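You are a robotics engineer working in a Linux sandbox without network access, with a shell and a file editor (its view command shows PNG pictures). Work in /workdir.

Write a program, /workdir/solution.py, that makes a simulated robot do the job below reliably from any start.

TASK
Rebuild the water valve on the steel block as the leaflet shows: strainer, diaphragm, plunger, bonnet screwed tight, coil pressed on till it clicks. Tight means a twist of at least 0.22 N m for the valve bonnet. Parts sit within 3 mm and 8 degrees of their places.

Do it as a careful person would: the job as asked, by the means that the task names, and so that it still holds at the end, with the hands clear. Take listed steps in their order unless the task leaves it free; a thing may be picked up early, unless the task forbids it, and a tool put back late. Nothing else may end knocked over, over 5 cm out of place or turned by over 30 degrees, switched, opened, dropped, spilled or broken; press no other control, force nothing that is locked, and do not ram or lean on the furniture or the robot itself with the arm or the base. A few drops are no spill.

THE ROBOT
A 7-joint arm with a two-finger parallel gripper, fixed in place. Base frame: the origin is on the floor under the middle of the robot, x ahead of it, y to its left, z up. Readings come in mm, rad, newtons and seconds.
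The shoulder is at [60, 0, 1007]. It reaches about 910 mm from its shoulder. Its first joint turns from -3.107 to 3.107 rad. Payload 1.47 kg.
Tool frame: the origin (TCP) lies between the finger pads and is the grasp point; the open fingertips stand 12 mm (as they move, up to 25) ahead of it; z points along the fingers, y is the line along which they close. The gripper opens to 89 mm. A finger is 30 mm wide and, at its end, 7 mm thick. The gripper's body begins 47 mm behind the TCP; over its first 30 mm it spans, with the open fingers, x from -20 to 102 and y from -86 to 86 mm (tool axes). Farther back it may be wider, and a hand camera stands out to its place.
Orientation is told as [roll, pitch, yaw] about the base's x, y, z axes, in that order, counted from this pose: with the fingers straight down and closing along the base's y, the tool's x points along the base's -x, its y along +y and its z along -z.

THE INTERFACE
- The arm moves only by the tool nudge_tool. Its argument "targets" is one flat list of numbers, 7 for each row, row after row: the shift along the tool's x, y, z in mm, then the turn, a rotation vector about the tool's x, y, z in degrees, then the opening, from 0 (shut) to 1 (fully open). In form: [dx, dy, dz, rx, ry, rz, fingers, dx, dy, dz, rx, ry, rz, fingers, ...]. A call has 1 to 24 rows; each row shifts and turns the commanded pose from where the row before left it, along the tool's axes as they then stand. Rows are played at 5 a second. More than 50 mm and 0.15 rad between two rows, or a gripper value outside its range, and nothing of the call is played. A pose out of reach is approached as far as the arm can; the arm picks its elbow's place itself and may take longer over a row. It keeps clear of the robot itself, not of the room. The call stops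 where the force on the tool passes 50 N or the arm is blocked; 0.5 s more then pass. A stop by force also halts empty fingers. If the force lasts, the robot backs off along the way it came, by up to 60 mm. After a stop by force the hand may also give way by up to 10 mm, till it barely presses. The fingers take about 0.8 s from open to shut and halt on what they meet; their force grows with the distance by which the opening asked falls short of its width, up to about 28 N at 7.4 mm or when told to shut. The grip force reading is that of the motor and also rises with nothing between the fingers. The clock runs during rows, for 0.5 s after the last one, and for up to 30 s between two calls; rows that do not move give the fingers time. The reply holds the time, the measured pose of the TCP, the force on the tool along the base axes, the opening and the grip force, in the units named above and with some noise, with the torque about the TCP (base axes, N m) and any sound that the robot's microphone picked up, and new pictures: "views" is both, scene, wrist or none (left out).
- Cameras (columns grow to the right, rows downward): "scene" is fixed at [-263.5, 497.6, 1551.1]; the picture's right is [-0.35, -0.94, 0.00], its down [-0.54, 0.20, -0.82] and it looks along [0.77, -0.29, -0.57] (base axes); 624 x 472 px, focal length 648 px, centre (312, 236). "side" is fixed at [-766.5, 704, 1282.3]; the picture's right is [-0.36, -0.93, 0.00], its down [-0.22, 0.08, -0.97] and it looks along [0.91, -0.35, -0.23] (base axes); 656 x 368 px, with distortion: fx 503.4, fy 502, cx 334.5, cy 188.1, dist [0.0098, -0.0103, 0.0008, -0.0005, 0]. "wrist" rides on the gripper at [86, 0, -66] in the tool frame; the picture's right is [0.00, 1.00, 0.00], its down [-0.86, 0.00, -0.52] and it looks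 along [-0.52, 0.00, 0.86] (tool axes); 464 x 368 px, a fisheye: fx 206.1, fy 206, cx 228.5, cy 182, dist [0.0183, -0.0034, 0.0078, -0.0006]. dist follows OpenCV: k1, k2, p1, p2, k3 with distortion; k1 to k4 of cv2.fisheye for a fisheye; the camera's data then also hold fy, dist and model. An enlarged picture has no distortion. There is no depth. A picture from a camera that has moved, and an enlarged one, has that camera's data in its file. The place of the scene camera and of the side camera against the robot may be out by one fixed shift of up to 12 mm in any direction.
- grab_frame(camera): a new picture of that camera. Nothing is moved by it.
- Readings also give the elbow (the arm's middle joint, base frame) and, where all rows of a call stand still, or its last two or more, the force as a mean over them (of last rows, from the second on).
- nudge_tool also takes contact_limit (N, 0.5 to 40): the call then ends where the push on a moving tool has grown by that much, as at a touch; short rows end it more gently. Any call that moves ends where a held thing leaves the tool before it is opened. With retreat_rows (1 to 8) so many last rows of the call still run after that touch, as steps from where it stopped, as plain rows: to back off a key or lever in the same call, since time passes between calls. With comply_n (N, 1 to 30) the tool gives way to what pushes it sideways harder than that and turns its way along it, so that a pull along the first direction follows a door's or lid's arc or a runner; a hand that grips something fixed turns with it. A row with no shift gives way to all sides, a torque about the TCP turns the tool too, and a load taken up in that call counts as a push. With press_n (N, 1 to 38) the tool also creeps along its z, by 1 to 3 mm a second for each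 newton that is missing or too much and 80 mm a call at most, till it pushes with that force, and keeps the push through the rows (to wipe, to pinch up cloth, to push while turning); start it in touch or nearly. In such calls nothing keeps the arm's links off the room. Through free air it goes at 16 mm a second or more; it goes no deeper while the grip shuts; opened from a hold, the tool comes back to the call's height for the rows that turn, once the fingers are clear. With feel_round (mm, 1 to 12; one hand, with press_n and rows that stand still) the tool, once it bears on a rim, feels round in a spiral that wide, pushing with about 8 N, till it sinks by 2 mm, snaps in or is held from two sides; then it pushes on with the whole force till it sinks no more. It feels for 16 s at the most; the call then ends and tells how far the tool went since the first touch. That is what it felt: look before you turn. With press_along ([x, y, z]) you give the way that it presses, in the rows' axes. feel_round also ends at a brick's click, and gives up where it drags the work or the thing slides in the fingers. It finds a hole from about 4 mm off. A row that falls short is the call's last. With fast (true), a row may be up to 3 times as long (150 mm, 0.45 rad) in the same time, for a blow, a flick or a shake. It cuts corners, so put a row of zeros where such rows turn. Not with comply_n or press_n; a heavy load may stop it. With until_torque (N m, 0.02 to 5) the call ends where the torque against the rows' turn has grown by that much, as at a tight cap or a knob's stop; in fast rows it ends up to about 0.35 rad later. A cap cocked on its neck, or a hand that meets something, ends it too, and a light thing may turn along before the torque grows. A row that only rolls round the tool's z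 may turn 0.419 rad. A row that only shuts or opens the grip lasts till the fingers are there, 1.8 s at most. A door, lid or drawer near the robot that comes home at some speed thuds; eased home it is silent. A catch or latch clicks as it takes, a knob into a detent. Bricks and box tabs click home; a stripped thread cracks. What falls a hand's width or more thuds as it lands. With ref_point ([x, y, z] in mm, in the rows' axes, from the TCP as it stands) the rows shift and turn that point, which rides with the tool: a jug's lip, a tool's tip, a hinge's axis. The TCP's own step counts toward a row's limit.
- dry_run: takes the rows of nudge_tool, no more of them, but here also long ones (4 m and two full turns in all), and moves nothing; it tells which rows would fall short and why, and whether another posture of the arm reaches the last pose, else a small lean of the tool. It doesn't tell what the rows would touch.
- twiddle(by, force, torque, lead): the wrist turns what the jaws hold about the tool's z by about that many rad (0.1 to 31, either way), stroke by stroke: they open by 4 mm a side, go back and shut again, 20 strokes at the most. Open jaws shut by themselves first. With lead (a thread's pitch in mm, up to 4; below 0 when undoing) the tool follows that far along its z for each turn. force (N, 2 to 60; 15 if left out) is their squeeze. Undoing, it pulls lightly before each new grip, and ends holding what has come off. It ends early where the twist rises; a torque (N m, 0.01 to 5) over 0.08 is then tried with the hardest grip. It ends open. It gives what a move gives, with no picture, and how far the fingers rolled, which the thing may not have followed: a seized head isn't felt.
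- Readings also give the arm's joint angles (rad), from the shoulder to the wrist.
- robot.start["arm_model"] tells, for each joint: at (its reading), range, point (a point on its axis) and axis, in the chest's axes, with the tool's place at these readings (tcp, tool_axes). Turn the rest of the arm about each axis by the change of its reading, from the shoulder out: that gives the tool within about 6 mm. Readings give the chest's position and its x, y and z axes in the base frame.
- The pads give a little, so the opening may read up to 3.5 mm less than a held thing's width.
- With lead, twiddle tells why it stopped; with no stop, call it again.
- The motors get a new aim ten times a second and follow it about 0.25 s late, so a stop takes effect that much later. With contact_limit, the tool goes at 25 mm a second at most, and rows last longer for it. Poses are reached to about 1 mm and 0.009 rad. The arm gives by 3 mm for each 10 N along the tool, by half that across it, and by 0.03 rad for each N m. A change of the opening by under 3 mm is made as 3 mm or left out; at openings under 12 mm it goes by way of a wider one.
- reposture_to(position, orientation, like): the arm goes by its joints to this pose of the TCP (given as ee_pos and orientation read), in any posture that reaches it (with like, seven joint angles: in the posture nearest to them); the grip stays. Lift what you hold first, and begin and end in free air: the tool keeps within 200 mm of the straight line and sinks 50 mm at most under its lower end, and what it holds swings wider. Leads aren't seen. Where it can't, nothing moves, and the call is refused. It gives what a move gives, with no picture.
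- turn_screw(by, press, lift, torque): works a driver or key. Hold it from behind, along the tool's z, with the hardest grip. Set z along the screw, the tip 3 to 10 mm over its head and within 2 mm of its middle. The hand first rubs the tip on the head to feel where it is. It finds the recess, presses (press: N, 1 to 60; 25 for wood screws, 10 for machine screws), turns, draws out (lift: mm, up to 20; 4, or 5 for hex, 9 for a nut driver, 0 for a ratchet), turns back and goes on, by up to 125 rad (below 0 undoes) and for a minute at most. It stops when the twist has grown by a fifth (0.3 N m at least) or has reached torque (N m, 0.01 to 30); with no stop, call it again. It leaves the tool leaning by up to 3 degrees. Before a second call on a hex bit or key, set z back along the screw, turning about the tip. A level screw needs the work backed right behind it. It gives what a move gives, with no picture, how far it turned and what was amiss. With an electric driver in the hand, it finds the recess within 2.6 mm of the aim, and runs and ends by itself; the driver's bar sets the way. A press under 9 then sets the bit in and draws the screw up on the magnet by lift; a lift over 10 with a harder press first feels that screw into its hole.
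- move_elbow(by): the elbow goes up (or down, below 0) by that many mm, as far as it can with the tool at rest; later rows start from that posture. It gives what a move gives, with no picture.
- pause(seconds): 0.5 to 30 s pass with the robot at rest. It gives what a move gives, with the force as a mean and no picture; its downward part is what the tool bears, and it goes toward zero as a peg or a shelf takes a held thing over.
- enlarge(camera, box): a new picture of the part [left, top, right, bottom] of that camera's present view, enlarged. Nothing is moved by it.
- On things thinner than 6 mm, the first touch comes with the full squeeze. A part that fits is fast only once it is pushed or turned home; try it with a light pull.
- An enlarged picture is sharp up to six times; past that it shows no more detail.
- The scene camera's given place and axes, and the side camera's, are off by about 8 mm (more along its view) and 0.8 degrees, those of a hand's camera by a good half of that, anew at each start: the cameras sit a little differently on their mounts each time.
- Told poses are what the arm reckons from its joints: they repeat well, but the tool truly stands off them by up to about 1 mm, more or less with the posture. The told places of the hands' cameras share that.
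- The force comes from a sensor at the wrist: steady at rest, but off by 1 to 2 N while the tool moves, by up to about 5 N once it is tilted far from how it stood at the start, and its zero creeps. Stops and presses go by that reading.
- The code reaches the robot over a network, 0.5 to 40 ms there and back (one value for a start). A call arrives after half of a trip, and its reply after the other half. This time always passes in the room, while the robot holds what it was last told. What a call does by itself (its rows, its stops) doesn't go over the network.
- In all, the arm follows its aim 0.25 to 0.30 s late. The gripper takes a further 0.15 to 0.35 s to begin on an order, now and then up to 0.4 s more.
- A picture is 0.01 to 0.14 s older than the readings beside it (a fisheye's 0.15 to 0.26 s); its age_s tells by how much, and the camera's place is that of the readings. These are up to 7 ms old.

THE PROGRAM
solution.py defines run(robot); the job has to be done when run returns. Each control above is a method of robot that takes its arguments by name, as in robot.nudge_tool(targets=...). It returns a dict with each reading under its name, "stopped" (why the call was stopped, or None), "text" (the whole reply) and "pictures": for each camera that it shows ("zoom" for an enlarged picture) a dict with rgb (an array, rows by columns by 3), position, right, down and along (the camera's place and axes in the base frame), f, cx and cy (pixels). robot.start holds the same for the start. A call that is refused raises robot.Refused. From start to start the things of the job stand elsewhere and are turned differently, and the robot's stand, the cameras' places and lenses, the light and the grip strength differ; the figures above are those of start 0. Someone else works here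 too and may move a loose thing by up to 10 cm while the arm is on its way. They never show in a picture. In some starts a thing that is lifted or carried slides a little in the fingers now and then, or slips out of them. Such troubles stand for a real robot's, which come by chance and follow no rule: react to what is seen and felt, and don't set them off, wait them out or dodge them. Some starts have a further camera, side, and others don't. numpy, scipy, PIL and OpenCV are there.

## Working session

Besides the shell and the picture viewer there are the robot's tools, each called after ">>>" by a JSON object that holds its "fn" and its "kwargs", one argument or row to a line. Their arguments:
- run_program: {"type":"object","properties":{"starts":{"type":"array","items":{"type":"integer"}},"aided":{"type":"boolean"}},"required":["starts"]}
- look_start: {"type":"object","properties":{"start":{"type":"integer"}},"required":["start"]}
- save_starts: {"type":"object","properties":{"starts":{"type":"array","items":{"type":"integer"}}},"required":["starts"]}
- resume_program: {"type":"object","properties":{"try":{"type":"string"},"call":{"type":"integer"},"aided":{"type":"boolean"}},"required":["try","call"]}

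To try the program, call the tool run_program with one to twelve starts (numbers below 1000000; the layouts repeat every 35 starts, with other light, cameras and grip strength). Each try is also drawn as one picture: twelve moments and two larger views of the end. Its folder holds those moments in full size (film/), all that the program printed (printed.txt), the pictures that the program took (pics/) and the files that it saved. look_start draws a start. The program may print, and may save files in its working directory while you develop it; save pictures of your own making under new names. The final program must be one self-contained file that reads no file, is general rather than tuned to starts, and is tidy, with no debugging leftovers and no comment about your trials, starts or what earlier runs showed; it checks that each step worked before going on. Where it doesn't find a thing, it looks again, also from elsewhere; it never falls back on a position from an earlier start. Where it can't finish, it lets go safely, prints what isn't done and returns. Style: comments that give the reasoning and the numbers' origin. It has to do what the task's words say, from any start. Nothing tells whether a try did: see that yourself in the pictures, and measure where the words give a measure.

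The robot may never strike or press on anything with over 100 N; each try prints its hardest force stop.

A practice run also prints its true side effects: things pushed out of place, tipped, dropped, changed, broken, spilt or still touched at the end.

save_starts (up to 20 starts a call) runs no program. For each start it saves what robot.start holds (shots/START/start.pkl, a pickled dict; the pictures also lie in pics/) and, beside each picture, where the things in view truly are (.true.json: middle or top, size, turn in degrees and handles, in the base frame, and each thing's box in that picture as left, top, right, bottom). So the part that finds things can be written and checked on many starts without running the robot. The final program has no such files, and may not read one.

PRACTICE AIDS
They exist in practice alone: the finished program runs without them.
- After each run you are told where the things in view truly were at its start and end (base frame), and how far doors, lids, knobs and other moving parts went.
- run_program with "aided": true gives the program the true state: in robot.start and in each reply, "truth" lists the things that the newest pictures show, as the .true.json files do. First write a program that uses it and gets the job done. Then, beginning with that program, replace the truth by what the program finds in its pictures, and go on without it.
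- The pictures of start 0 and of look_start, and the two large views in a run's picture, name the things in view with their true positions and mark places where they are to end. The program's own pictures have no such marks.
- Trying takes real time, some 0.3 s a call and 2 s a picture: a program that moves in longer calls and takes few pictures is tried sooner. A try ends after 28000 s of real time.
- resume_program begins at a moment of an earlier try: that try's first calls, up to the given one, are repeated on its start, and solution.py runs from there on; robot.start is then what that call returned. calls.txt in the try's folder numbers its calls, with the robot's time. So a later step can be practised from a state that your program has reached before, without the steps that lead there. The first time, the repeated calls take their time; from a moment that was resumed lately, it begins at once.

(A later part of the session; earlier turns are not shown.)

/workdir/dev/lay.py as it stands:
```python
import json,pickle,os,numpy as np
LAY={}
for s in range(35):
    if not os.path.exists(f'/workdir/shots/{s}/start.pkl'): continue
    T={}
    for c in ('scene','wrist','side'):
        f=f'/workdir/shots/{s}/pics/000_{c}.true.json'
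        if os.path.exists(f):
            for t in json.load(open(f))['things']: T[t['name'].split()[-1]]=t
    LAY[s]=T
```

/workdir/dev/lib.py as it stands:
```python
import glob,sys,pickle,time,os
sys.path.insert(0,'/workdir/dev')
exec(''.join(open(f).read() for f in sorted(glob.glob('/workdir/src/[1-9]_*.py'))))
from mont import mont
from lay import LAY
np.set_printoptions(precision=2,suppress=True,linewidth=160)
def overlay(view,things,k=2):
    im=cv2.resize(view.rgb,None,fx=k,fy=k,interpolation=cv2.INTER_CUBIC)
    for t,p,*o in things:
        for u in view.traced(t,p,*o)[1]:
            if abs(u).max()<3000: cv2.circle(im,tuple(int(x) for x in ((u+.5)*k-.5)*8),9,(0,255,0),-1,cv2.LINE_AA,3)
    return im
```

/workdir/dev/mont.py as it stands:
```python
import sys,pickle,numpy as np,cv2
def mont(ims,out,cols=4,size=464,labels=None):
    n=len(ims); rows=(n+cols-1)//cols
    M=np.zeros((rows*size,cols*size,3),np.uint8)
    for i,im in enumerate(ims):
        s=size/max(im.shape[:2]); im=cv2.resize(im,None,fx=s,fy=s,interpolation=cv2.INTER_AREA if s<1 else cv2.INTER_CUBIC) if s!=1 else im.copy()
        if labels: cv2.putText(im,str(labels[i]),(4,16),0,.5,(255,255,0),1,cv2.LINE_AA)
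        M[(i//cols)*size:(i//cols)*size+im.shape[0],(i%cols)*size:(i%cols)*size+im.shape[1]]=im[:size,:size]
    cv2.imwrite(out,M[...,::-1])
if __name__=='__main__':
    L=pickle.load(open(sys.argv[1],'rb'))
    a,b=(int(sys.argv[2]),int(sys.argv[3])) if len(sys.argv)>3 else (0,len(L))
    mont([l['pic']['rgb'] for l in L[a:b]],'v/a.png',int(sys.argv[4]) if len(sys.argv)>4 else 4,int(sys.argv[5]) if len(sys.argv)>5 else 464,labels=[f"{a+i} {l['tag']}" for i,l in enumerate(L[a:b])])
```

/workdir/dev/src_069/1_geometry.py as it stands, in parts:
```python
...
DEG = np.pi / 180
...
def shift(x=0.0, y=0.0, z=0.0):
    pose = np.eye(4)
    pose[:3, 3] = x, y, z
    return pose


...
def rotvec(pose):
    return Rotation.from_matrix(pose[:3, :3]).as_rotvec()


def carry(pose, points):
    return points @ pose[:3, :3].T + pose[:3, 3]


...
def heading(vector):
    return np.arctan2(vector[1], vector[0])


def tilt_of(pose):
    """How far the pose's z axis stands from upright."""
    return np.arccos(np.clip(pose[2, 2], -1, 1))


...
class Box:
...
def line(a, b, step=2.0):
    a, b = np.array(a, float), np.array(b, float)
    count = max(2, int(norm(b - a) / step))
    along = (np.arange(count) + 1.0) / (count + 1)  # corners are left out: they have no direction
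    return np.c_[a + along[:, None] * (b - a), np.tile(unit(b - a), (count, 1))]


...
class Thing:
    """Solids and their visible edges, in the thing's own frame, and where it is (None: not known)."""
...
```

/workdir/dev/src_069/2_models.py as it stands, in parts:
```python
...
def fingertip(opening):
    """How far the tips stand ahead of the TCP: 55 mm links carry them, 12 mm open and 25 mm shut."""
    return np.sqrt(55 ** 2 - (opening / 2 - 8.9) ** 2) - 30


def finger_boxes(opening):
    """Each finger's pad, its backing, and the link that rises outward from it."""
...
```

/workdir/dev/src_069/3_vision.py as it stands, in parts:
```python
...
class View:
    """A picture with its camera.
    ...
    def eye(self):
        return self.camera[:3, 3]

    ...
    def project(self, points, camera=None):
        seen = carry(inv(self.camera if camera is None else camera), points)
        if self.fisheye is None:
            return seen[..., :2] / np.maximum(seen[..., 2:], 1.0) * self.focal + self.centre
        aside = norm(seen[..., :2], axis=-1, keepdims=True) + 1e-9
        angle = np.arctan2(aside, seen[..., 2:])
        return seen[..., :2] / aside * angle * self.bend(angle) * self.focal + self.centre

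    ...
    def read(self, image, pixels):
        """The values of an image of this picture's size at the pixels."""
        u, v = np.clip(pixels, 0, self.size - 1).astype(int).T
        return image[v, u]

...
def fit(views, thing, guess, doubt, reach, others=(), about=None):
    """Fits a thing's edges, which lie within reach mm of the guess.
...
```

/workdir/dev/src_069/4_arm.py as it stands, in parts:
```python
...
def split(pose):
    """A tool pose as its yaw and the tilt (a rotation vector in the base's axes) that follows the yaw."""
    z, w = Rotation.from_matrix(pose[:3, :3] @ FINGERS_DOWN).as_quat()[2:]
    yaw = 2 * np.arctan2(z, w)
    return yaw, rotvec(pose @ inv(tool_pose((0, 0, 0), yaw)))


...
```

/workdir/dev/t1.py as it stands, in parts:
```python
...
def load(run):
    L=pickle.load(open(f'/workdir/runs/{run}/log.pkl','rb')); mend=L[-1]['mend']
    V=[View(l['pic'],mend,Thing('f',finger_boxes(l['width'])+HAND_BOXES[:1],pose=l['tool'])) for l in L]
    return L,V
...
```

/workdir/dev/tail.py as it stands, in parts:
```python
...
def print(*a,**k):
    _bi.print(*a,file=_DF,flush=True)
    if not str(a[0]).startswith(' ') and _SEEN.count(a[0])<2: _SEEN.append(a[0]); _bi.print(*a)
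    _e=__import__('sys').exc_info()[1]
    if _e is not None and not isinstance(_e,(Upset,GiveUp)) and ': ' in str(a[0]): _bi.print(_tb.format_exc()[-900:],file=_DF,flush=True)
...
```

```bash
cd /workdir/dev; cat t1.py; cat tail.py | head -80; ls; grep -h calibrate ../runs/0[5-7]*/dbg.txt | cut -c1-140 | tail -40
```

```text
exec(open('/workdir/dev/lib.py').read())
def load(run):
    L=pickle.load(open(f'/workdir/runs/{run}/log.pkl','rb')); mend=L[-1]['mend']
    V=[View(l['pic'],mend,Thing('f',finger_boxes(l['width'])+HAND_BOXES[:1],pose=l['tool'])) for l in L]
    return L,V
if __name__=='__main__':
  ims=[]
  for run in sys.argv[1:]:
    L,V=load(run)
    for a,b in ((0,1),(2,3)):
        P=stereo_points(V[a],V[b]); im=cv2.resize(V[a].rgb,None,fx=2,fy=2)
        for p,u in zip(P,V[a].project(P)):
            cv2.circle(im,tuple(int(x) for x in u*2),2,(255,0,0) if p[2]>770 else (0,255,0) if p[2]>730 else (0,0,255),-1)
        ims.append(im)
  mont(ims,'/workdir/v/a.png',2,800)

# ================= debugging tail (never part of the final program)
import pickle as _pk, time as _tm, traceback as _tb
np.set_printoptions(precision=2,suppress=True,linewidth=170)
import builtins as _bi
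_DF=open('dbg.txt','w') if __name__!='solution' or not __import__('os').path.exists('src') else None
_SEEN=[]
def print(*a,**k):
    _bi.print(*a,file=_DF,flush=True)
    if not str(a[0]).startswith(' ') and _SEEN.count(a[0])<2: _SEEN.append(a[0]); _bi.print(*a)
    _e=__import__('sys').exc_info()[1]
    if _e is not None and not isinstance(_e,(Upset,GiveUp)) and ': ' in str(a[0]): _bi.print(_tb.format_exc()[-900:],file=_DF,flush=True)
_LOG=[]; _T={}; _t0=_tm.time()
def _truth(r):
    for t in r.get('truth') or []: _T[t['name'].split()[-1]]=t
_last=['']
class _Spy:
    def __init__(s,r): s._r=r; s.start=r.start; s.Refused=r.Refused; s.t=0; _truth(r.start)
    def __getattr__(s,n):
        f=getattr(s._r,n)
        def g(**k):
            r=f(**k); _old=dict(_T); _truth(r); s.t=r.get('t',s.t)
            for _n,_t in _T.items():
                _o=_old.get(_n); _h=_J.held.name if _J.held else ''
                if _o and _n!=_h and _n!=_last[0] and norm(np.subtract(_o['centre'],_t['centre']))>4: print(f'MOVED [{s.t:.0f}] {_n} {_o["centre"]} -> {_t["centre"]} t{_t.get("tilt")} tcp {r.get("ee_pos")}')
            if r.get('truth'): _last[0]=_J.held.name if _J.held else ''
            if r.get('stopped'): print(f'      [{s.t:.0f}] {n} stopped: {r["stopped"][:70]} F={r.get("wrist_force")} T={r.get("ft_torque")}')
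            if r.get('heard'): print(f'      [{s.t:.0f}] HEARD {r["heard"]}')
            for kk in r:
                if 'short' in kk: print('      ',kk,r[kk])
            return r
        return g
_view=Arm.view
def _v(self,pic):
    v=_view(self,pic); v.idx=len(_LOG)
    _LOG.append(dict(pic=pic,tool=self.tool.copy(),width=self.width,mend=self.mend.copy(),truth=dict(_T),q=self.angles.copy(),tag='',fits=[])); return v
Arm.view=_v
_fit=fit
def fit(views,thing,guess,doubt,reach,others=(),about=None):
    pose,share=_fit(views,thing,guess,doubt,reach,others,about)
    i=getattr(views[-1],'idx',None)
    if i is not None: _LOG[i]['fits'].append(dict(name=thing.name,guess=guess,pose=pose,share=share,doubt=doubt,reach=reach,about=about,others=[(o.name,o.pose.copy()) for o in others]))
    return pose,share
_move=Arm.move
def _m(self,poses):
    q=self.angles
    for p in poses:
        s=self.joints.solve(q,p); q=q if s is None else s[0]
    _move(self,poses); gap=inv(poses[-1])@self.tool
    if abs(q-self.angles).max()>.25 or norm(gap[:3,3])>1.5 or norm(rotvec(gap))>.012: print('      move: gap',gap[:3,3],rotvec(gap)/DEG,'q',self.angles,'dq',self.angles-q)
Arm.move=_m
def _wrapm(cls,name,fmt=None):
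    f=getattr(cls,name)
    def g(self,*a,**k):
        t=_tm.process_time(); r=f(self,*a,**k)
        print(f'  [{self.robot.t:.0f}s pic {len(_LOG)} cpu {_tm.process_time()-t:.1f}] {name}',*[x.name for x in a if hasattr(x,'name')],fmt(self,r,*a) if fmt else '')
        return r
    setattr(cls,name,g)
def _ps(p): return 'None' if p is None else f'{p[:3,3]} y{heading(p[:3,0])/DEG:.1f} t{tilt_of(p)/DEG:.1f}'
def _tr(n):
    t=_T.get(n); return '' if not t else f'TRUE {t["centre"]} y{t.get("yaw")} t{t.get("tilt")}'
_wrapm(Bench,'locate_board',lambda s,r:_ps(s.board.pose)+_tr('board'))
_wrapm(Bench,'map_obstacles',lambda s,r,*a:(f'{_ps(s.leaflet.pose@shift((s.leaflet.solids[0].low[0]+s.leaflet.solids[0].high[0])/2))} w{(s.leaflet.solids[0].high-s.leaflet.solids[0].low)[0]:.0f}' if s.leaflet else 'NO LEAFLET')+f' clutter {0 if s.clutter is None else s.clutter.n} '+_tr('leaflet'))
_wrapm(Bench,'find_body',lambda s,r,*a:_ps(r)+_tr('body'))
_wrapm(Bench,'calibrate',lambda s,r:_ps(s.body.pose)+f' mend {s.arm.mend[:3,3]} {rotvec(s.arm.mend)/DEG}')
base.py
body.json
chk.py
e1.py
e2.py
e3.py
e4.py
e5.py
e6.py
e7.py
e70.py
e71.py
e72.py
ed.py
exp1.py
hook_ends.py
hook_extra.py
hook_resume.py
hook_resume2.py
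hook_room.py
hook_topple.py
hook_twist.py
hook_unwind.py
hook_unwind2.py
lay.py
lib.py
m1.py
m2.py
m3.py
m4.py
m5.py
m6.py
m7.py
m8.py
mdbg.py
meas.py
mkprobe.sh
mock.py
mont.py
o1.txt
o2.txt
pics.py
pm.py
probe.py
show.py
smoke.py
sol_clean_028.py
sol_clean_059.py
sol_clean_069.py
sol_dbg_021.py
sol_dbg_024.py
sol_dbg_026.py
sol_dbg_027.py
sol_dbg_043.py
src_024
src_031
src_032
src_041
src_051
src_059
src_067
src_069
t1.py
t10.py
t11.py
t12.py
t13.py
t14.py
t15.py
t16.py
t17.py
t18.py
t19.py
t2.py
t3.py
t30.py
t31.py
t32.py
t33.py
t34.py
t35.py
t36.py
t37.py
t38.py
t39.py
t4.py
t40.py
t41.py
t42.py
t43.py
t44.py
t45.py
t46.py
t47.py
t48.py
t49.py
t5.py
t50.py
t51.py
t52.py
t53.py
t54.py
t6.py
t60.py
t61.py
t62.py
t63.py
t7.py
t70.py
t71.py
t72.py
t8.py
t80.py
t81.py
t82.py
t83.py
t84.py
t85.py
t86.py
t87.py
t88.py
t89.py
t9.py
t90.py
tail.py
tail2.py
  [161s pic 12 cpu 1.3] calibrate [463.25 361.72 749.44] y-78.8 t0.0 mend [1.93 0.9  3.24] [ 0.06  0.07 -0.06]
  [231s pic 11 cpu 1.1] calibrate [721.7  209.61 751.14] y137.6 t0.0 mend [ 0.7   1.82 -2.58] [0.25 0.19 0.31]
  [162s pic 12 cpu 1.4] calibrate [463.25 361.84 749.66] y-78.4 t0.0 mend [1.34 0.61 2.89] [-0.04  0.43 -0.36]
  [45s pic 11 cpu 1.3] calibrate [627.73 254.87 749.8 ] y65.1 t0.0 mend [ 1.85  2.42 -4.2 ] [ 0.15 -0.36  0.21]
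  [56s pic 11 cpu 1.4] calibrate [713.39 123.2  750.29] y165.2 t0.0 mend [ 0.69  0.4  -1.28] [ 0.47 -0.02  1.  ]
```

```bash
cd /workdir/dev; cat lib.py | head -30; cat > t91.py <<'E'
exec(open('t1.py').read().split("if __name__")[0])
run=sys.argv[1]
L=pickle.load(open(f'/workdir/runs/{run}/log.pkl','rb'))
for i in range(0,13):
    l=L[i]; print(i,l['pic']['rgb'].shape,l['pic']['f'],l['tool'][:3,3],l['q'][6],l['truth'].get('body',{}).get('centre'),l['truth'].get('body',{}).get('yaw'))
    for f in l['fits']:
        if f['name']=='valve body': print('     ',f['pose'][:3,3],heading(f['pose'][:3,0])/DEG,tilt_of(f['pose'])/DEG,round(f['share'],2))
E
python3 t91.py 071_start356; ls ../runs/*/log.pkl
```

```text
import glob,sys,pickle,time,os
sys.path.insert(0,'/workdir/dev')
exec(''.join(open(f).read() for f in sorted(glob.glob('/workdir/src/[1-9]_*.py'))))
from mont import mont
from lay import LAY
np.set_printoptions(precision=2,suppress=True,linewidth=160)
def overlay(view,things,k=2):
    im=cv2.resize(view.rgb,None,fx=k,fy=k,interpolation=cv2.INTER_CUBIC)
    for t,p,*o in things:
        for u in view.traced(t,p,*o)[1]:
            if abs(u).max()<3000: cv2.circle(im,tuple(int(x) for x in ((u+.5)*k-.5)*8),9,(0,255,0),-1,cv2.LINE_AA,3)
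    return im
0 (368, 464, 3) 206.1 [ 502.6  109.9 1081.9] -1.616 [712.0, 124.0, 778.0] 167.0
      [708.95 119.72 748.25] 166.13619464087742 0.0448752957482106 0.46
      [707.37 120.08 748.59] -13.87891957936337 0.7007775882247914 0.33
      [ 860.02 -176.48  749.92] 116.31811016792456 0.040463096545106055 0.06
      [ 856.93 -177.8   750.82] -63.32556576990569 0.09126713513036243 0.06
      [708.27 124.34 745.81] 172.3985082323982 0.22289938971347217 0.35
      [706.69 125.81 753.1 ] -9.333115314624846 0.2552959536430561 0.22
1 (368, 464, 3) 206.1 [ 468.2  101.8 1081.9] -1.632 [712.0, 124.0, 778.0] 167.0
2 (368, 464, 3) 206.1 [ 493.1  141.7 1082. ] 1.581 [712.0, 124.0, 778.0] 167.0
      [711.69 124.9  755.26] 166.30925684283042 0.2391238100501961 0.76
      [711.86 125.22 754.37] -13.840491704374802 0.14098013549300706 0.35
      [711.73 124.92 755.19] 166.3114516976523 0.2516450384174803 0.76
      [711.86 125.26 754.3 ] -13.85282629712447 0.15681850343230908 0.35
      [114.62 503.31 742.86] 142.82628161979906 0.013567675612657364 0.15
      [113.92 502.13 742.43] -35.89350687415274 0.015609978582157366 0.05
3 (368, 464, 3) 206.1 [ 460.1  131.  1082.1] 1.543 [712.0, 124.0, 778.0] 167.0
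4 (464, 464, 3) 542.9 [ 668.6  133.2 1076.4] 1.662 [712.0, 124.0, 778.0] 167.0
      [716.08 126.8  750.43] 166.2484143499635 0.5224237098954958 0.79
      [737.38 122.02 748.92] -14.14095095265416 0.5174597432258927 0.18
5 (464, 464, 3) 501.7 [726.9 160.9 931.6] 2.414 [712.0, 124.0, 778.0] 167.0
      [716.57 124.37 749.6 ] 166.242038006052 0.48856001437551233 0.81
6 (464, 464, 3) 342.3 [664.9 170.9 878.3] 1.962 [712.0, 124.0, 778.0] 167.0
      [715.47 125.08 749.87] 166.11054779865444 0.5845950808446625 0.84
7 (464, 464, 3) 308.2 [670.2 142.3 882. ] 0.703 [712.0, 124.0, 778.0] 167.0
      [711.8  125.49 749.32] 166.1290724408909 0.38204083818000645 0.8
8 (464, 464, 3) 341.6 [666.3  50.3 856.3] -1.068 [712.0, 124.0, 778.0] 167.0
      [711.34 123.58 749.2 ] 166.2404262233304 0.6268840240219529 0.76
9 (464, 464, 3) 434.7 [695.7  67.3 915.8] -1.403 [712.0, 124.0, 778.0] 167.0
      [711.53 120.89 748.83] 166.02467010855327 0.32050825702543956 0.83
10 (464, 464, 3) 359.7 [746.3  85.9 886.8] -2.246 [712.0, 124.0, 778.0] 167.0
      [713.62 120.68 749.1 ] 166.1165263766925 0.383276027974152 0.91
11 (464, 464, 3) 237.7 [524.9 112.6 959.7] -2.288 [712.0, 124.0, 778.0] 167.0
12 (464, 464, 3) 979.1 [524.9 112.6 959.7] -2.288 [712.0, 124.0, 778.0] 167.0
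../runs/004_start0/log.pkl
../runs/005_start19/log.pkl
../runs/005_start3/log.pkl
../runs/006_start19/log.pkl
../runs/007_start19/log.pkl
../runs/008_start19/log.pkl
../runs/009_start19/log.pkl
../runs/010_start19/log.pkl
../runs/011_start19/log.pkl
../runs/012_start19/log.pkl
../runs/013_start19/log.pkl
../runs/014_start19/log.pkl
../runs/015_start19/log.pkl
../runs/016_start19/log.pkl
../runs/017_start3/log.pkl
../runs/017_start30/log.pkl
../runs/018_start0/log.pkl
../runs/018_start19/log.pkl
../runs/021_start1/log.pkl
../runs/021_start2/log.pkl
../runs/021_start3/log.pkl
../runs/021_start4/log.pkl
../runs/021_start5/log.pkl
../runs/021_start6/log.pkl
../runs/021_start7/log.pkl
../runs/021_start8/log.pkl
../runs/022_start4/log.pkl
../runs/023_start1/log.pkl
../runs/023_start10/log.pkl
../runs/023_start11/log.pkl
../runs/023_start12/log.pkl
../runs/023_start13/log.pkl
../runs/023_start14/log.pkl
../runs/023_start15/log.pkl
../runs/023_start16/log.pkl
../runs/023_start17/log.pkl
../runs/023_start3/log.pkl
../runs/023_start4/log.pkl
../runs/023_start9/log.pkl
../runs/024_start1/log.pkl
../runs/024_start10/log.pkl
../runs/024_start11/log.pkl
../runs/024_start12/log.pkl
../runs/024_start13/log.pkl
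../runs/024_start3/log.pkl
../runs/024_start4/log.pkl
../runs/024_start9/log.pkl
../runs/026_start11/log.pkl
../runs/026_start12/log.pkl
../runs/026_start13/log.pkl
../runs/026_start14/log.pkl
../runs/026_start15/log.pkl
../runs/026_start16/log.pkl
../runs/026_start17/log.pkl
../runs/026_start4/log.pkl
../runs/027_start18/log.pkl
../runs/027_start21/log.pkl
../runs/027_start22/log.pkl
../runs/027_start23/log.pkl
../runs/027_start24/log.pkl
../runs/027_start25/log.pkl
../runs/027_start26/log.pkl
../runs/027_start27/log.pkl
../runs/027_start28/log.pkl
../runs/027_start29/log.pkl
../runs/027_start30/log.pkl
../runs/027_start31/log.pkl
../runs/029_start38/log.pkl
../runs/029_start40/log.pkl
../runs/029_start41/log.pkl
../runs/029_start69/log.pkl
../runs/030_start103/log.pkl
../runs/030_start30/log.pkl
../runs/030_start38/log.pkl
../runs/030_start41/log.pkl
../runs/030_start44/log.pkl
../runs/030_start69/log.pkl
../runs/031_start7/log.pkl
../runs/031_start9/log.pkl
../runs/032_start10/log.pkl
../runs/032_start13/log.pkl
../runs/032_start2/log.pkl
../runs/032_start3/log.pkl
../runs/032_start4/log.pkl
../runs/032_start5/log.pkl
../runs/033_start104/log.pkl
../runs/033_start2/log.pkl
../runs/033_start5/log.pkl
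../runs/033_start71/log.pkl
../runs/033_start73/log.pkl
../runs/033_start76/log.pkl
../runs/033_start80/log.pkl
../runs/033_start85/log.pkl
../runs/033_start95/log.pkl
../runs/033_start96/log.pkl
../runs/033_start97/log.pkl
../runs/033_start99/log.pkl
../runs/034_start95/log.pkl
../runs/035_start108/log.pkl
../runs/035_start138/log.pkl
../runs/035_start46/log.pkl
../runs/035_start48/log.pkl
../runs/035_start57/log.pkl
../runs/035_start60/log.pkl
../runs/035_start63/log.pkl
../runs/035_start72/log.pkl
../runs/041_start1/log.pkl
../runs/041_start104/log.pkl
../runs/041_start138/log.pkl
../runs/041_start2/log.pkl
../runs/041_start29/log.pkl
../runs/041_start4/log.pkl
../runs/041_start60/log.pkl
../runs/041_start72/log.pkl
../runs/041_start85/log.pkl
../runs/041_start96/log.pkl
../runs/041_start97/log.pkl
../runs/041_start99/log.pkl
../runs/043_start1/log.pkl
../runs/043_start10/log.pkl
../runs/043_start104/log.pkl
../runs/043_start108/log.pkl
../runs/043_start2/log.pkl
../runs/043_start28/log.pkl
../runs/043_start30/log.pkl
../runs/043_start4/log.pkl
../runs/043_start60/log.pkl
../runs/043_start72/log.pkl
../runs/043_start85/log.pkl
../runs/043_start99/log.pkl
../runs/066_start241/log.pkl
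../runs/067_start213/log.pkl
../runs/068_start241/log.pkl
../runs/071_start330/log.pkl
../runs/071_start356/log.pkl
```

```bash
cd /workdir/dev; cat > t92.py <<'E'
exec(open('t1.py').read().split("if __name__")[0])
ims=[]
for run,idx in (('071_start356',(0,11,130,145)),('071_start330',(0,11))):
    L,V=load(run)
    for i in idx:
        v=V[i]; w=L[i]['width']; tip=fingertip(w)
        ed=[line((15,s*w/2,tip),(15,s*w/2,tip-35)) for s in(-1,1)]+[line((-15,s*w/2,tip),(-15,s*w/2,tip-35)) for s in(-1,1)]+[line((15,s*w/2,tip),(-15,s*w/2,tip)) for s in(-1,1)]
        t=Thing('p',finger_boxes(w),ed); v.fingers=[]
        ims.append(overlay(v,[(t,L[i]['tool'])]))
    del L,V
mont(ims,'/workdir/v/a.png',3,660)
E
python3 t92.py
```

```text
(no output)
```

View /workdir/v/a.png

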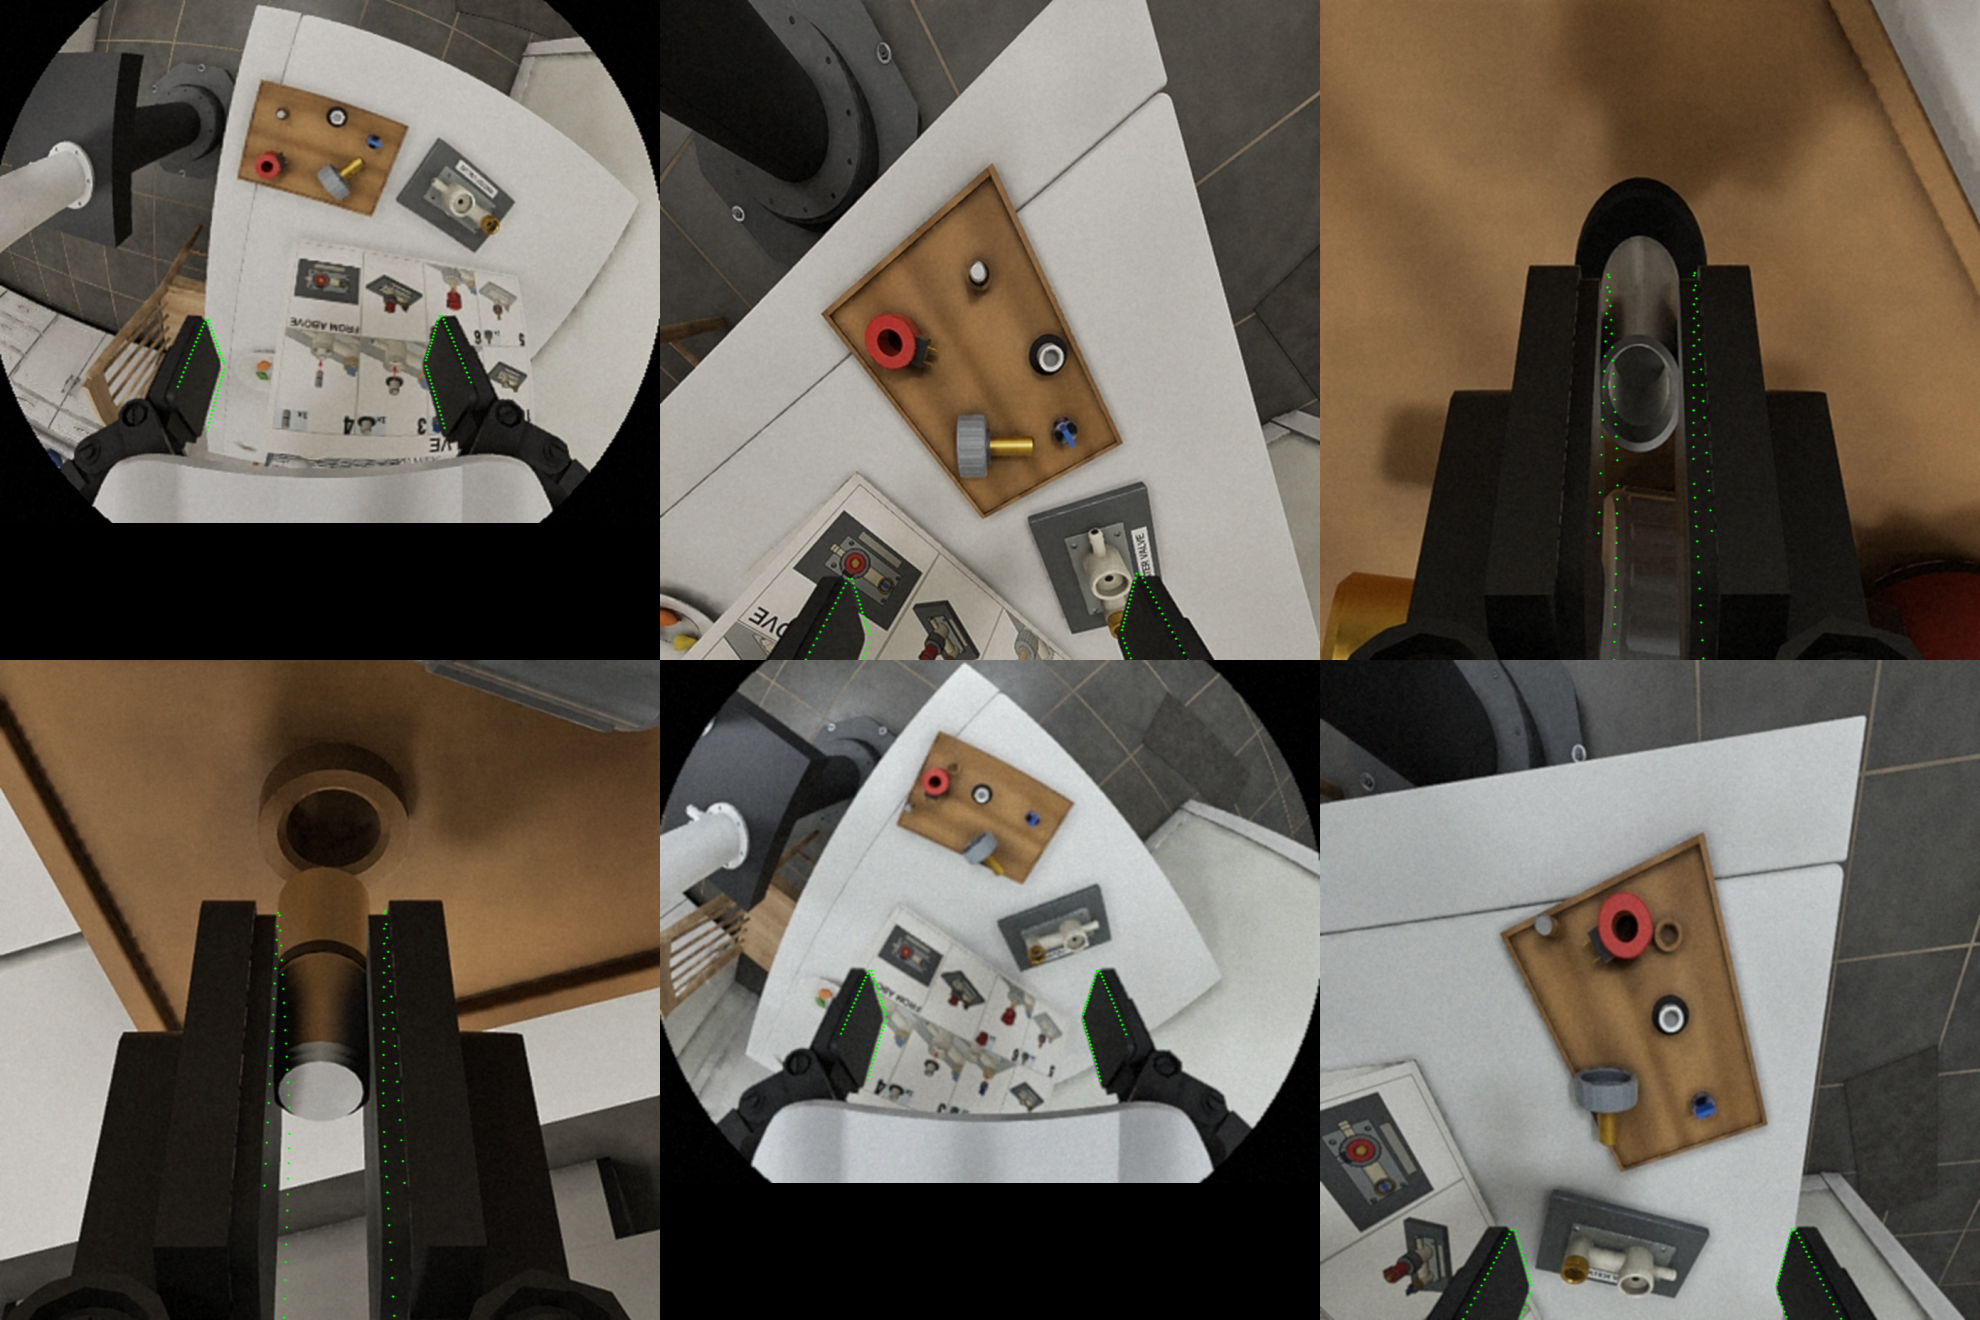

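```bash
cd /workdir/dev; cat > t93.py <<'E'
exec(open('t1.py').read().split("if __name__")[0])
# extract the first pictures of each logged run into a small cache
import gc
out={}; seen=set()
for f in sorted(glob.glob('/workdir/runs/*/log.pkl'),reverse=True):
    run=f.split('/')[-2]; st=run.split('start')[1]
    if int(run[:3])<23 or st in seen: continue
    L=pickle.load(open(f,'rb'))
    k=next((i for i,l in enumerate(L) if not np.allclose(l['mend'],np.eye(4))),None)
    if k is None or k<10 or k>16: continue
    seen.add(st)
    held=[l for l in L[k:] if 3<l['width']<50 and any(x['name'] in('plunger','strainer','bonnet','coil') and x.get('about') is not None and len(x['doubt'])==6 and x['doubt'][0]==.6 for x in l['fits'])]
    out[run]=dict(L=L[:k],mend=L[k]['mend'],held=[(l['tool'],[x for x in l['fits'] if x['doubt'][0]==.6][0]) for l in held])
    del L; gc.collect()
pickle.dump(out,open('cal.pkl','wb')); print(len(out),[ (r,len(o['L'])) for r,o in out.items()])
E
python3 t93.py; ls -la cal.pkl
```

```text
50 [('071_start356', 11), ('071_start330', 11), ('068_start241', 12), ('067_start213', 11), ('043_start99', 11), ('043_start72', 11), ('043_start60', 11), ('043_start4', 12), ('043_start30', 11), ('043_start28', 13), ('043_start2', 11), ('043_start108', 11), ('043_start10', 11), ('043_start1', 12), ('041_start97', 16), ('041_start96', 11), ('041_start85', 11), ('041_start29', 11), ('041_start138', 12), ('041_start104', 11), ('035_start63', 12), ('035_start57', 11), ('035_start48', 11), ('035_start46', 11), ('034_start95', 11), ('033_start80', 11), ('033_start76', 11), ('033_start73', 11), ('033_start71', 12), ('033_start5', 11), ('032_start3', 11), ('031_start9', 11), ('030_start69', 11), ('030_start44', 11), ('030_start41', 11), ('030_start38', 11), ('029_start40',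 11), ('027_start31', 11), ('027_start27', 11), ('027_start26', 11), ('027_start25', 11), ('027_start23', 11), ('027_start21', 11), ('027_start18', 13), ('026_start17', 11), ('026_start16', 11), ('026_start15', 11), ('026_start14', 11), ('026_start13', 11), ('026_start12', 11)]
-rw-r--r-- 1 agent agent 340043077 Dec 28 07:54 cal.pkl
```

```bash
cd /workdir/dev; cat > t94.py <<'E'
exec(open('t1.py').read().split("if __name__")[0])
C=pickle.load(open('cal.pkl','rb'))
def tips(w):
    tip=fingertip(w); ed=[]
    for s in -1,1:
        y=s*w/2
        ed+=[line((15,y,tip),(-15,y,tip),1),line((-15,y,tip),(-15,y,tip-25),1),line((15,y,tip),(15,y+7*s,tip),1),line((15,y+7*s,tip),(15,y+7*s,tip-8),1)]
    return Thing('tips',[Box((0,1),(0,1),(-300,-299))],ed)
ims=[]; R=[]
for run,c in C.items():
    res=[]
    for i in range(4):
        l=c['L'][i]; v=View(l['pic'],c['mend']); t=tips(l['width'])
        p,sh=fit([v],t,l['tool'],[2,2,2,.02,.02,.02],2.5)
        d=inv(l['tool'])@p; res.append([*carry(d,np.array([0,0,12.]))-(0,0,12),*rotvec(d)/DEG,sh])
        if i==0 and len(ims)<6:
            im=overlay(v,[(t,p)],6); ims.append(im[190*6:330*6,90*6:370*6])
    res=np.array(res); R.append(np.median(res,0))
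    hy=[ (inv(t)@f['pose']@shift(z=10))[1,3] for t,f in c['held'] if f['share']>.5]
    print(run,l['width'],np.median(res,0),res[:,1].std().round(2),'held y',np.round(np.median(hy),2) if hy else None,'mend',c['mend'][:3,3],rotvec(c['mend'])/DEG)
R=np.array(R); print(R.mean(0),R.std(0))
cv2.imwrite('/workdir/v/a.png',np.vstack(ims[:2])[:,:,::-1])
E
python3 t94.py
```

```text
071_start356 88.9 [ 0.2  -1.56 -0.47 -0.27  0.39  0.94  0.66] 0.36 held y -1.43 mend [ 0.69  0.4  -1.28] [ 0.47 -0.02  1.  ]
071_start330 88.9 [ 0.31 -0.14 -1.26  0.07  0.03  0.4   0.73] 0.56 held y -0.19 mend [ 1.85  2.42 -4.2 ] [ 0.15 -0.36  0.21]
068_start241 88.8 [ 1.08  0.   -0.85 -0.03  0.37 -0.29  0.83] 0.21 held y -0.1 mend [1.34 0.61 2.89] [-0.04  0.43 -0.36]
067_start213 88.8 [ 0.61  0.29 -1.43 -0.03  0.15 -0.09  0.76] 0.26 held y 0.1 mend [ 0.7   1.82 -2.58] [0.25 0.19 0.31]
043_start99 88.7 [ 0.64  0.48 -1.41  0.04  0.12 -0.76  0.54] 0.44 held y -0.01 mend [1.67 4.12 2.05] [-0.12  0.91 -0.37]
043_start72 88.8 [ 0.6   0.29 -0.82  0.17 -0.01  0.07  0.42] 0.58 held y 0.37 mend [ 0.82  3.56 -5.54] [ 0.77 -0.17 -0.18]
043_start60 88.8 [ 1.09  0.07 -0.82 -0.09  0.28 -0.16  0.77] 0.43 held y 0.24 mend [ 0.83 -0.13 -2.76] [-0.01  0.26 -0.61]
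043_start4 88.8 [ 0.39  0.51 -1.33  0.15  0.17 -0.37  0.74] 0.13 held y -0.09 mend [ 0.79 -2.61  4.67] [ 0.14 -0.03 -0.25]
043_start30 88.9 [ 0.31 -0.42 -0.9  -0.14 -0.24  0.08  0.73] 0.55 held y -0.47 mend [0.12 6.69 4.82] [0.7  0.07 0.1 ]
043_start28 88.7 [ 0.73 -0.26 -0.29 -0.05  0.19  0.05  0.73] 0.38 held y -0.57 mend [0.57 3.04 8.5 ] [ 0.2   0.2  -0.35]
043_start2 88.8 [ 0.82  0.25 -1.36  0.07  0.22 -0.2   0.5 ] 0.09 held y -0.05 mend [ 0.79 -0.24  6.48] [-0.31  0.28  0.03]
043_start108 88.9 [ 0.68 -0.25 -1.34 -0.03 -0.07  0.12  0.69] 0.44 held y 0.03 mend [  0.29   2.26 -10.36] [0.36 0.01 0.23]
043_start10 88.9 [ 0.72 -0.39 -1.93 -0.24 -0.14  0.28  0.58] 0.16 held y 0.04 mend [ 1.67  2.69 -3.2 ] [ 0.05 -0.06  0.91]
043_start1 88.8 [ 0.26 -0.42 -1.28  0.09  0.06  0.15  0.7 ] 0.52 held y -0.03 mend [-0.97 -0.31  1.52] [ 0.41  0.31 -0.1 ]
041_start97 88.8 [ 0.52 -0.54 -1.46 -0.08 -0.04  0.19  0.57] 0.64 held y -0.18 mend [-5.5   0.45  8.69] [-0.19  0.2   0.78]
041_start96 88.9 [ 0.55 -0.21  0.27  0.06  0.28 -0.05  0.79] 0.5 held y 0.05 mend [-1.57  1.61 -3.18] [ 0.13 -0.44 -0.23]
041_start85 88.7 [ 0.95 -0.05 -1.26  0.01  0.27 -0.15  0.49] 0.41 held y -0.02 mend [-0.73 -0.41  0.96] [-0.08  0.13 -0.45]
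041_start29 88.8 [ 0.41  0.82 -0.44  0.17  0.32 -0.42  0.79] 0.26 held y 0.44 mend [0.1  0.65 2.03] [ 0.03  0.02 -0.31]
041_start138 88.8 [ 0.69  0.25 -1.22 -0.01  0.23 -0.46  0.82] 0.35 held y 0.57 mend [-1.5  -2.46 -4.14] [-0.22 -0.13 -0.42]
041_start104 88.9 [ 0.58  0.17 -1.21 -0.05  0.38 -0.33  0.77] 0.2 held y 0.64 mend [-3.15 -3.28  4.6 ] [ 0.72  0.41 -0.08]
035_start63 89.0 [ 0.24 -0.33 -1.07 -0.01 -0.12 -0.02  0.58] 0.09 held y 0.13 mend [-1.81  2.23 -5.32] [0.36 0.31 0.07]
035_start57 88.9 [ 0.54  0.37 -2.26 -0.04 -0.14 -0.46  0.52] 0.46 held y 0.54 mend [-2.91 -0.67 -6.83] [-0.52  0.11  0.06]
035_start48 88.8 [ 0.79  0.02 -1.14  0.01 -0.01 -0.15  0.65] 0.43 held y -0.14 mend [ 1.59 -5.38 -1.75] [-0.01 -0.32  0.14]
035_start46 88.8 [ 1.49  0.19 -1.17 -0.02 -0.15 -0.32  0.54] 0.28 held y -0.01 mend [-4.35 -0.14 10.43] [-0.17  0.46  0.18]
034_start95 88.8 [ 0.75 -0.09 -1.37  0.11  0.14  0.26  0.78] 0.44 held y -0.16 mend [  0.78   1.61 -14.12] [ 0.18 -0.1  -0.5 ]
033_start80 88.8 [ 0.47  0.28 -1.09 -0.08  0.08 -0.09  0.72] 0.45 held y 0.6 mend [ 2.83 -2.63  2.6 ] [ 0.39  0.37 -0.54]
033_start76 88.8 [ 0.5   0.1  -0.54  0.09  0.37 -0.29  0.64] 0.5 held y 0.39 mend [-0.8   3.64  5.33] [ 0.37 -0.   -0.03]
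033_start73 88.9 [ 0.84 -0.08 -1.25 -0.06  0.14  0.2   0.62] 0.28 held y -0.18 mend [ 4.76  2.65 -4.88] [0.22 0.15 0.22]
033_start71 88.8 [ 0.33 -0.39 -1.33  0.02  0.54  0.44  0.7 ] 0.21 held y -0.71 mend [ 1.66 -1.57 -5.31] [ 0.37 -0.49  0.42]
033_start5 88.9 [ 0.63 -0.36 -1.53 -0.14 -0.08  0.12  0.71] 0.2 held y -0.71 mend [ -5.58  -3.43 -12.99] [ 0.29  0.05 -0.22]
032_start3 89.0 [ 0.22 -0.37 -0.95 -0.24  0.22  0.09  0.72] 0.38 held y -0.35 mend [1.1  3.22 3.21] [ 0.15  0.45 -0.06]
031_start9 88.7 [ 0.53 -0.09 -1.13  0.04  0.03  0.14  0.48] 0.22 held y -0.35 mend [2.76 1.17 7.57] [ 0.23  0.47 -0.17]
030_start69 88.9 [ 0.69 -0.2  -1.22 -0.06  0.22 -0.02  0.81] 0.13 held y -0.12 mend [-2.58  1.37 -1.12] [-0.01  0.17  0.22]
030_start44 88.8 [ 0.61 -0.24 -0.84 -0.04  0.11  0.07  0.61] 0.28 held y -0.37 mend [ 0.53  1.77 -8.19] [ 0.1  -0.43  0.08]
030_start41 88.7 [-0.18 -0.16 -0.53 -0.06  0.54 -0.25  0.58] 0.17 held y -0.27 mend [-0.35  1.08  7.88] [ 0.24 -0.18  0.33]
030_start38 88.8 [ 0.58 -0.91 -0.97 -0.34 -0.12  0.12  0.73] 0.4 held y -0.52 mend [-2.6  -2.71 -4.78] [0.48 0.15 0.5 ]
029_start40 88.7 [ 0.46 -0.72 -0.25 -0.21 -0.14  0.06  0.65] 0.55 held y -0.94 mend [-0.9   2.75 -0.83] [0.25 0.39 0.04]
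027_start31 88.8 [ 0.72 -0.3  -1.5   0.08  0.03  0.32  0.67] 0.23 held y -0.26 mend [ 2.71  2.66 -2.9 ] [-0.69 -0.45  0.41]
027_start27 88.7 [ 1.05  0.24 -2.03 -0.04 -0.26 -0.31  0.71] 0.42 held y 0.12 mend [-0.56 -1.98 -8.91] [-0.  -0.3  0.2]
027_start26 89.0 [ 0.47  0.05 -0.39 -0.05  0.34 -0.23  0.67] 0.6 held y 0.02 mend [-2.68 -1.61  6.2 ] [ 0.01  0.35 -0.07]
027_start25 88.7 [ 0.71 -0.67  0.   -0.08  0.31  0.27  0.73] 0.31 held y -0.6 mend [ 0.57 -3.22 -0.19] [ 0.77  0.25 -0.05]
027_start23 88.8 [ 0.9   0.1  -1.54  0.13 -0.07 -0.01  0.51] 0.48 held y 0.24 mend [-1.11  5.08 -0.98] [ 0.2  -0.2  -0.08]
027_start21 88.8 [ 1.29  0.79 -2.21  0.03 -0.23 -0.8   0.73] 0.32 held y 0.96 mend [-2.14 -1.49 -2.89] [-0.1   0.77 -1.06]
027_start18 88.9 [ 0.72  0.89 -1.06  0.12  0.13 -0.74  0.71] 0.66 held y 0.44 mend [-1.35 -1.23  3.31] [-0.26  0.44 -0.11]
026_start17 88.7 [ 1.5   0.25 -2.17  0.03  0.07 -0.4   0.71] 0.2 held y 0.67 mend [ 0.22 -3.25  0.5 ] [-0.09  0.16 -0.03]
026_start16 88.9 [ 0.61  0.22 -1.01 -0.12  0.23 -0.28  0.72] 0.41 held y 0.23 mend [-0.66 -2.43  3.08] [ 0.14  0.45 -0.16]
026_start15 88.9 [ 0.71 -0.44 -1.31 -0.03  0.17  0.05  0.77] 0.31 held y -0.52 mend [ 2.01  2.64 -1.01] [ 0.49  0.16 -0.33]
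026_start14 88.8 [ 0.57 -0.13 -1.28 -0.02 -0.42  0.14  0.67] 0.69 held y 0.12 mend [-1.24 -0.21 -7.7 ] [-0.2   0.22 -0.01]
026_start13 88.8 [ 0.37  0.   -1.28 -0.08  0.21 -0.13  0.69] 0.1 held y 0.03 mend [-3.26 -4.    2.2 ] [ 0.47 -0.17 -0.36]
026_start12 88.9 [ 0.55 -0.13 -0.65  0.08 -0.09  0.11  0.77] 0.46 held y 0.03 mend [  1.36   2.68 -11.5 ] [ 0.2   0.14 -0.26]
[ 0.64 -0.06 -1.12 -0.02  0.1  -0.06  0.67] [0.31 0.43 0.52 0.11 0.21 0.32 0.1 ]
```

```bash
cd /workdir/dev; cat > t95.py <<'E'
exec(open('t94.py').read().split("ims=[]")[0])
ims=[]
for run in ['071_start356','071_start330','043_start72','041_start97','027_start18','026_start14']:
    c=C[run]
    for i in range(4):
        l=c['L'][i]; v=View(l['pic'],c['mend']); t=tips(l['width'])
        p,sh=fit([v],t,l['tool'],[2,2,2,.02,.02,.02],2.5)
        d=inv(l['tool'])@p; m=inv(l['tool'])@v.told
        print(run,i,carry(d,np.array([0,0,12.]))-(0,0,12),rotvec(d)/DEG,round(sh,2),'mount',m[:3,3],rotvec(inv(m)@inv(c['L'][0]['tool'])@View(c['L'][0]['pic']).told)/DEG, 'px',v.project(carry(p,np.array([[15,-44.4,12],[15,44.4,12]]))).ravel())
        if run=='071_start330' and i in (0,2): ims.append(overlay(v,[(t,p)],6)[200*6:320*6,90*6:370*6])
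cv2.imwrite('/workdir/v/a.png',np.vstack(ims[:2])[:,:,::-1])
E
python3 t95.py
```

```text
071_start356 0 [ 0.1  -1.21 -0.44] [-0.25  0.2   0.87] 0.62 mount [ 86.47   0.49 -66.  ] [-0. -0. -0.] px [143.13 221.25 307.48 220.91]
071_start356 1 [-0.09 -1.23 -0.5 ] [-0.29  0.45  0.87] 0.61 mount [ 86.28   0.35 -66.1 ] [-0.01 -0.03  0.  ] px [143.22 221.3  307.62 221.02]
071_start356 2 [ 0.29 -1.89 -0.38] [-0.39  0.32  1.  ] 0.73 mount [ 86.87  -0.51 -66.1 ] [-0.09 -0.14 -0.03] px [143.39 221.5  307.46 221.56]
071_start356 3 [ 0.43 -1.98 -0.58] [-0.25  0.79  1.  ] 0.71 mount [ 86.77  -0.53 -66.3 ] [-0.11 -0.1   0.01] px [143.19 221.47 307.6  221.38]
071_start330 0 [ 0.6  -0.62 -1.33] [ 0.24 -0.01  0.39] 0.81 mount [ 86.73  -0.48 -66.3 ] [ 0. -0. -0.] px [145.6  216.03 307.04 216.33]
071_start330 1 [ 0.22 -0.74 -1.18] [0.25 0.04 0.41] 0.78 mount [ 86.37  -0.67 -66.1 ] [ 0.01 -0.03  0.  ] px [145.57 216.07 307.07 216.39]
071_start330 2 [-0.06  0.34 -1.42] [-0.1   0.07  0.15] 0.67 mount [ 86.23   0.48 -66.2 ] [ 0.17 -0.12 -0.14] px [145.37 216.06 306.86 216.05]
071_start330 3 [ 0.4   0.53 -1.  ] [-0.13  0.02  0.43] 0.38 mount [ 86.38   0.61 -65.9 ] [ 0.15 -0.11 -0.1 ] px [145.44 215.19 307.05 215.91]
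043_start72 0 [ 0.6  -0.21 -1.07] [ 0.22 -0.1   0.05] 0.42 mount [ 86.23  -0.48 -66.33] [ 0. -0. -0.] px [147.86 214.48 307.85 214.86]
043_start72 1 [ 0.78 -0.41 -0.84] [ 0.24 -0.01  0.06] 0.42 mount [ 86.35  -0.67 -66.03] [-0.    0.   -0.01] px [147.78 214.53 307.91 214.89]
043_start72 2 [ 0.59  0.9  -0.64] [0.12 0.05 0.09] 0.42 mount [ 86.44   0.5  -65.97] [ 0.   -0.11 -0.08] px [147.89 214.76 307.67 215.13]
043_start72 3 [ 0.6  0.8 -0.8] [ 0.12 -0.01  0.2 ] 0.64 mount [ 86.47   0.3  -66.07] [-0.   -0.15 -0.1 ] px [147.94 214.77 307.75 215.31]
041_start97 0 [ 0.79  0.27 -1.49] [-0.07 -0.14  0.17] 0.66 mount [ 86.81   0.66 -66.13] [ 0. -0. -0.] px [146.39 224.14 326.78 221.55]
041_start97 1 [ 0.47  0.02 -1.26] [-0.14 -0.09  0.32] 0.55 mount [ 86.46   0.71 -65.93] [-0.01  0.09 -0.14] px [146.33 224.05 326.74 221.57]
041_start97 2 [ 0.52 -1.11 -1.43] [-0.04  0.01  0.18] 0.59 mount [ 86.53  -0.63 -66.13] [ 0.03  0.03 -0.  ] px [146.37 223.98 326.72 221.38]
041_start97 3 [ 0.52 -1.15 -1.54] [-0.1   0.09  0.2 ] 0.56 mount [ 86.44  -0.69 -66.23] [ 0.01  0.01 -0.04] px [146.31 223.96 326.8  221.37]
027_start18 0 [ 0.29  1.6  -1.06] [ 0.11 -0.07 -0.73] 0.74 mount [ 86.     0.71 -65.97] [-0. -0.  0.] px [143.74 223.77 315.56 222.19]
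027_start18 1 [ 0.55  1.47 -0.84] [ 0.14  0.05 -0.75] 0.85 mount [ 86.21   0.63 -65.67] [0.   0.01 0.01] px [143.61 223.87 315.58 222.22]
027_start18 2 [ 1.31  0.17 -1.08] [ 0.2   0.3  -0.43] 0.69 mount [ 86.81  -0.78 -66.05] [ 0.   -0.   -0.02] px [143.71 223.32 315.75 222.13]
027_start18 3 [ 0.9   0.3  -1.07] [ 0.04  0.22 -0.89] 0.68 mount [ 86.61  -0.56 -66.06] [-0.02  0.   -0.01] px [143.72 223.96 315.53 222.15]
026_start14 0 [ 0.97 -0.84 -1.15] [ 0.19 -0.45  0.16] 0.81 mount [ 86.77  -0.78 -65.77] [-0. -0.  0.] px [150.48 218.15 307.38 218.03]
026_start14 1 [ 0.59 -0.81 -1.48] [ 0.06 -0.49  0.35] 0.76 mount [ 86.49  -0.74 -66.07] [-0.02  0.01 -0.01] px [150.6  218.07 307.45 218.54]
026_start14 2 [ 0.54  0.55 -1.34] [-0.13 -0.33 -0.01] 0.57 mount [ 86.01   0.5  -66.24] [-0.07 -0.09 -0.02] px [150.43 217.57 307.35 217.58]
026_start14 3 [ 0.38  0.57 -1.23] [-0.09 -0.39  0.13] 0.39 mount [ 85.87   0.52 -66.14] [-0.06 -0.06 -0.01] px [150.55 217.44 307.43 217.68]
```

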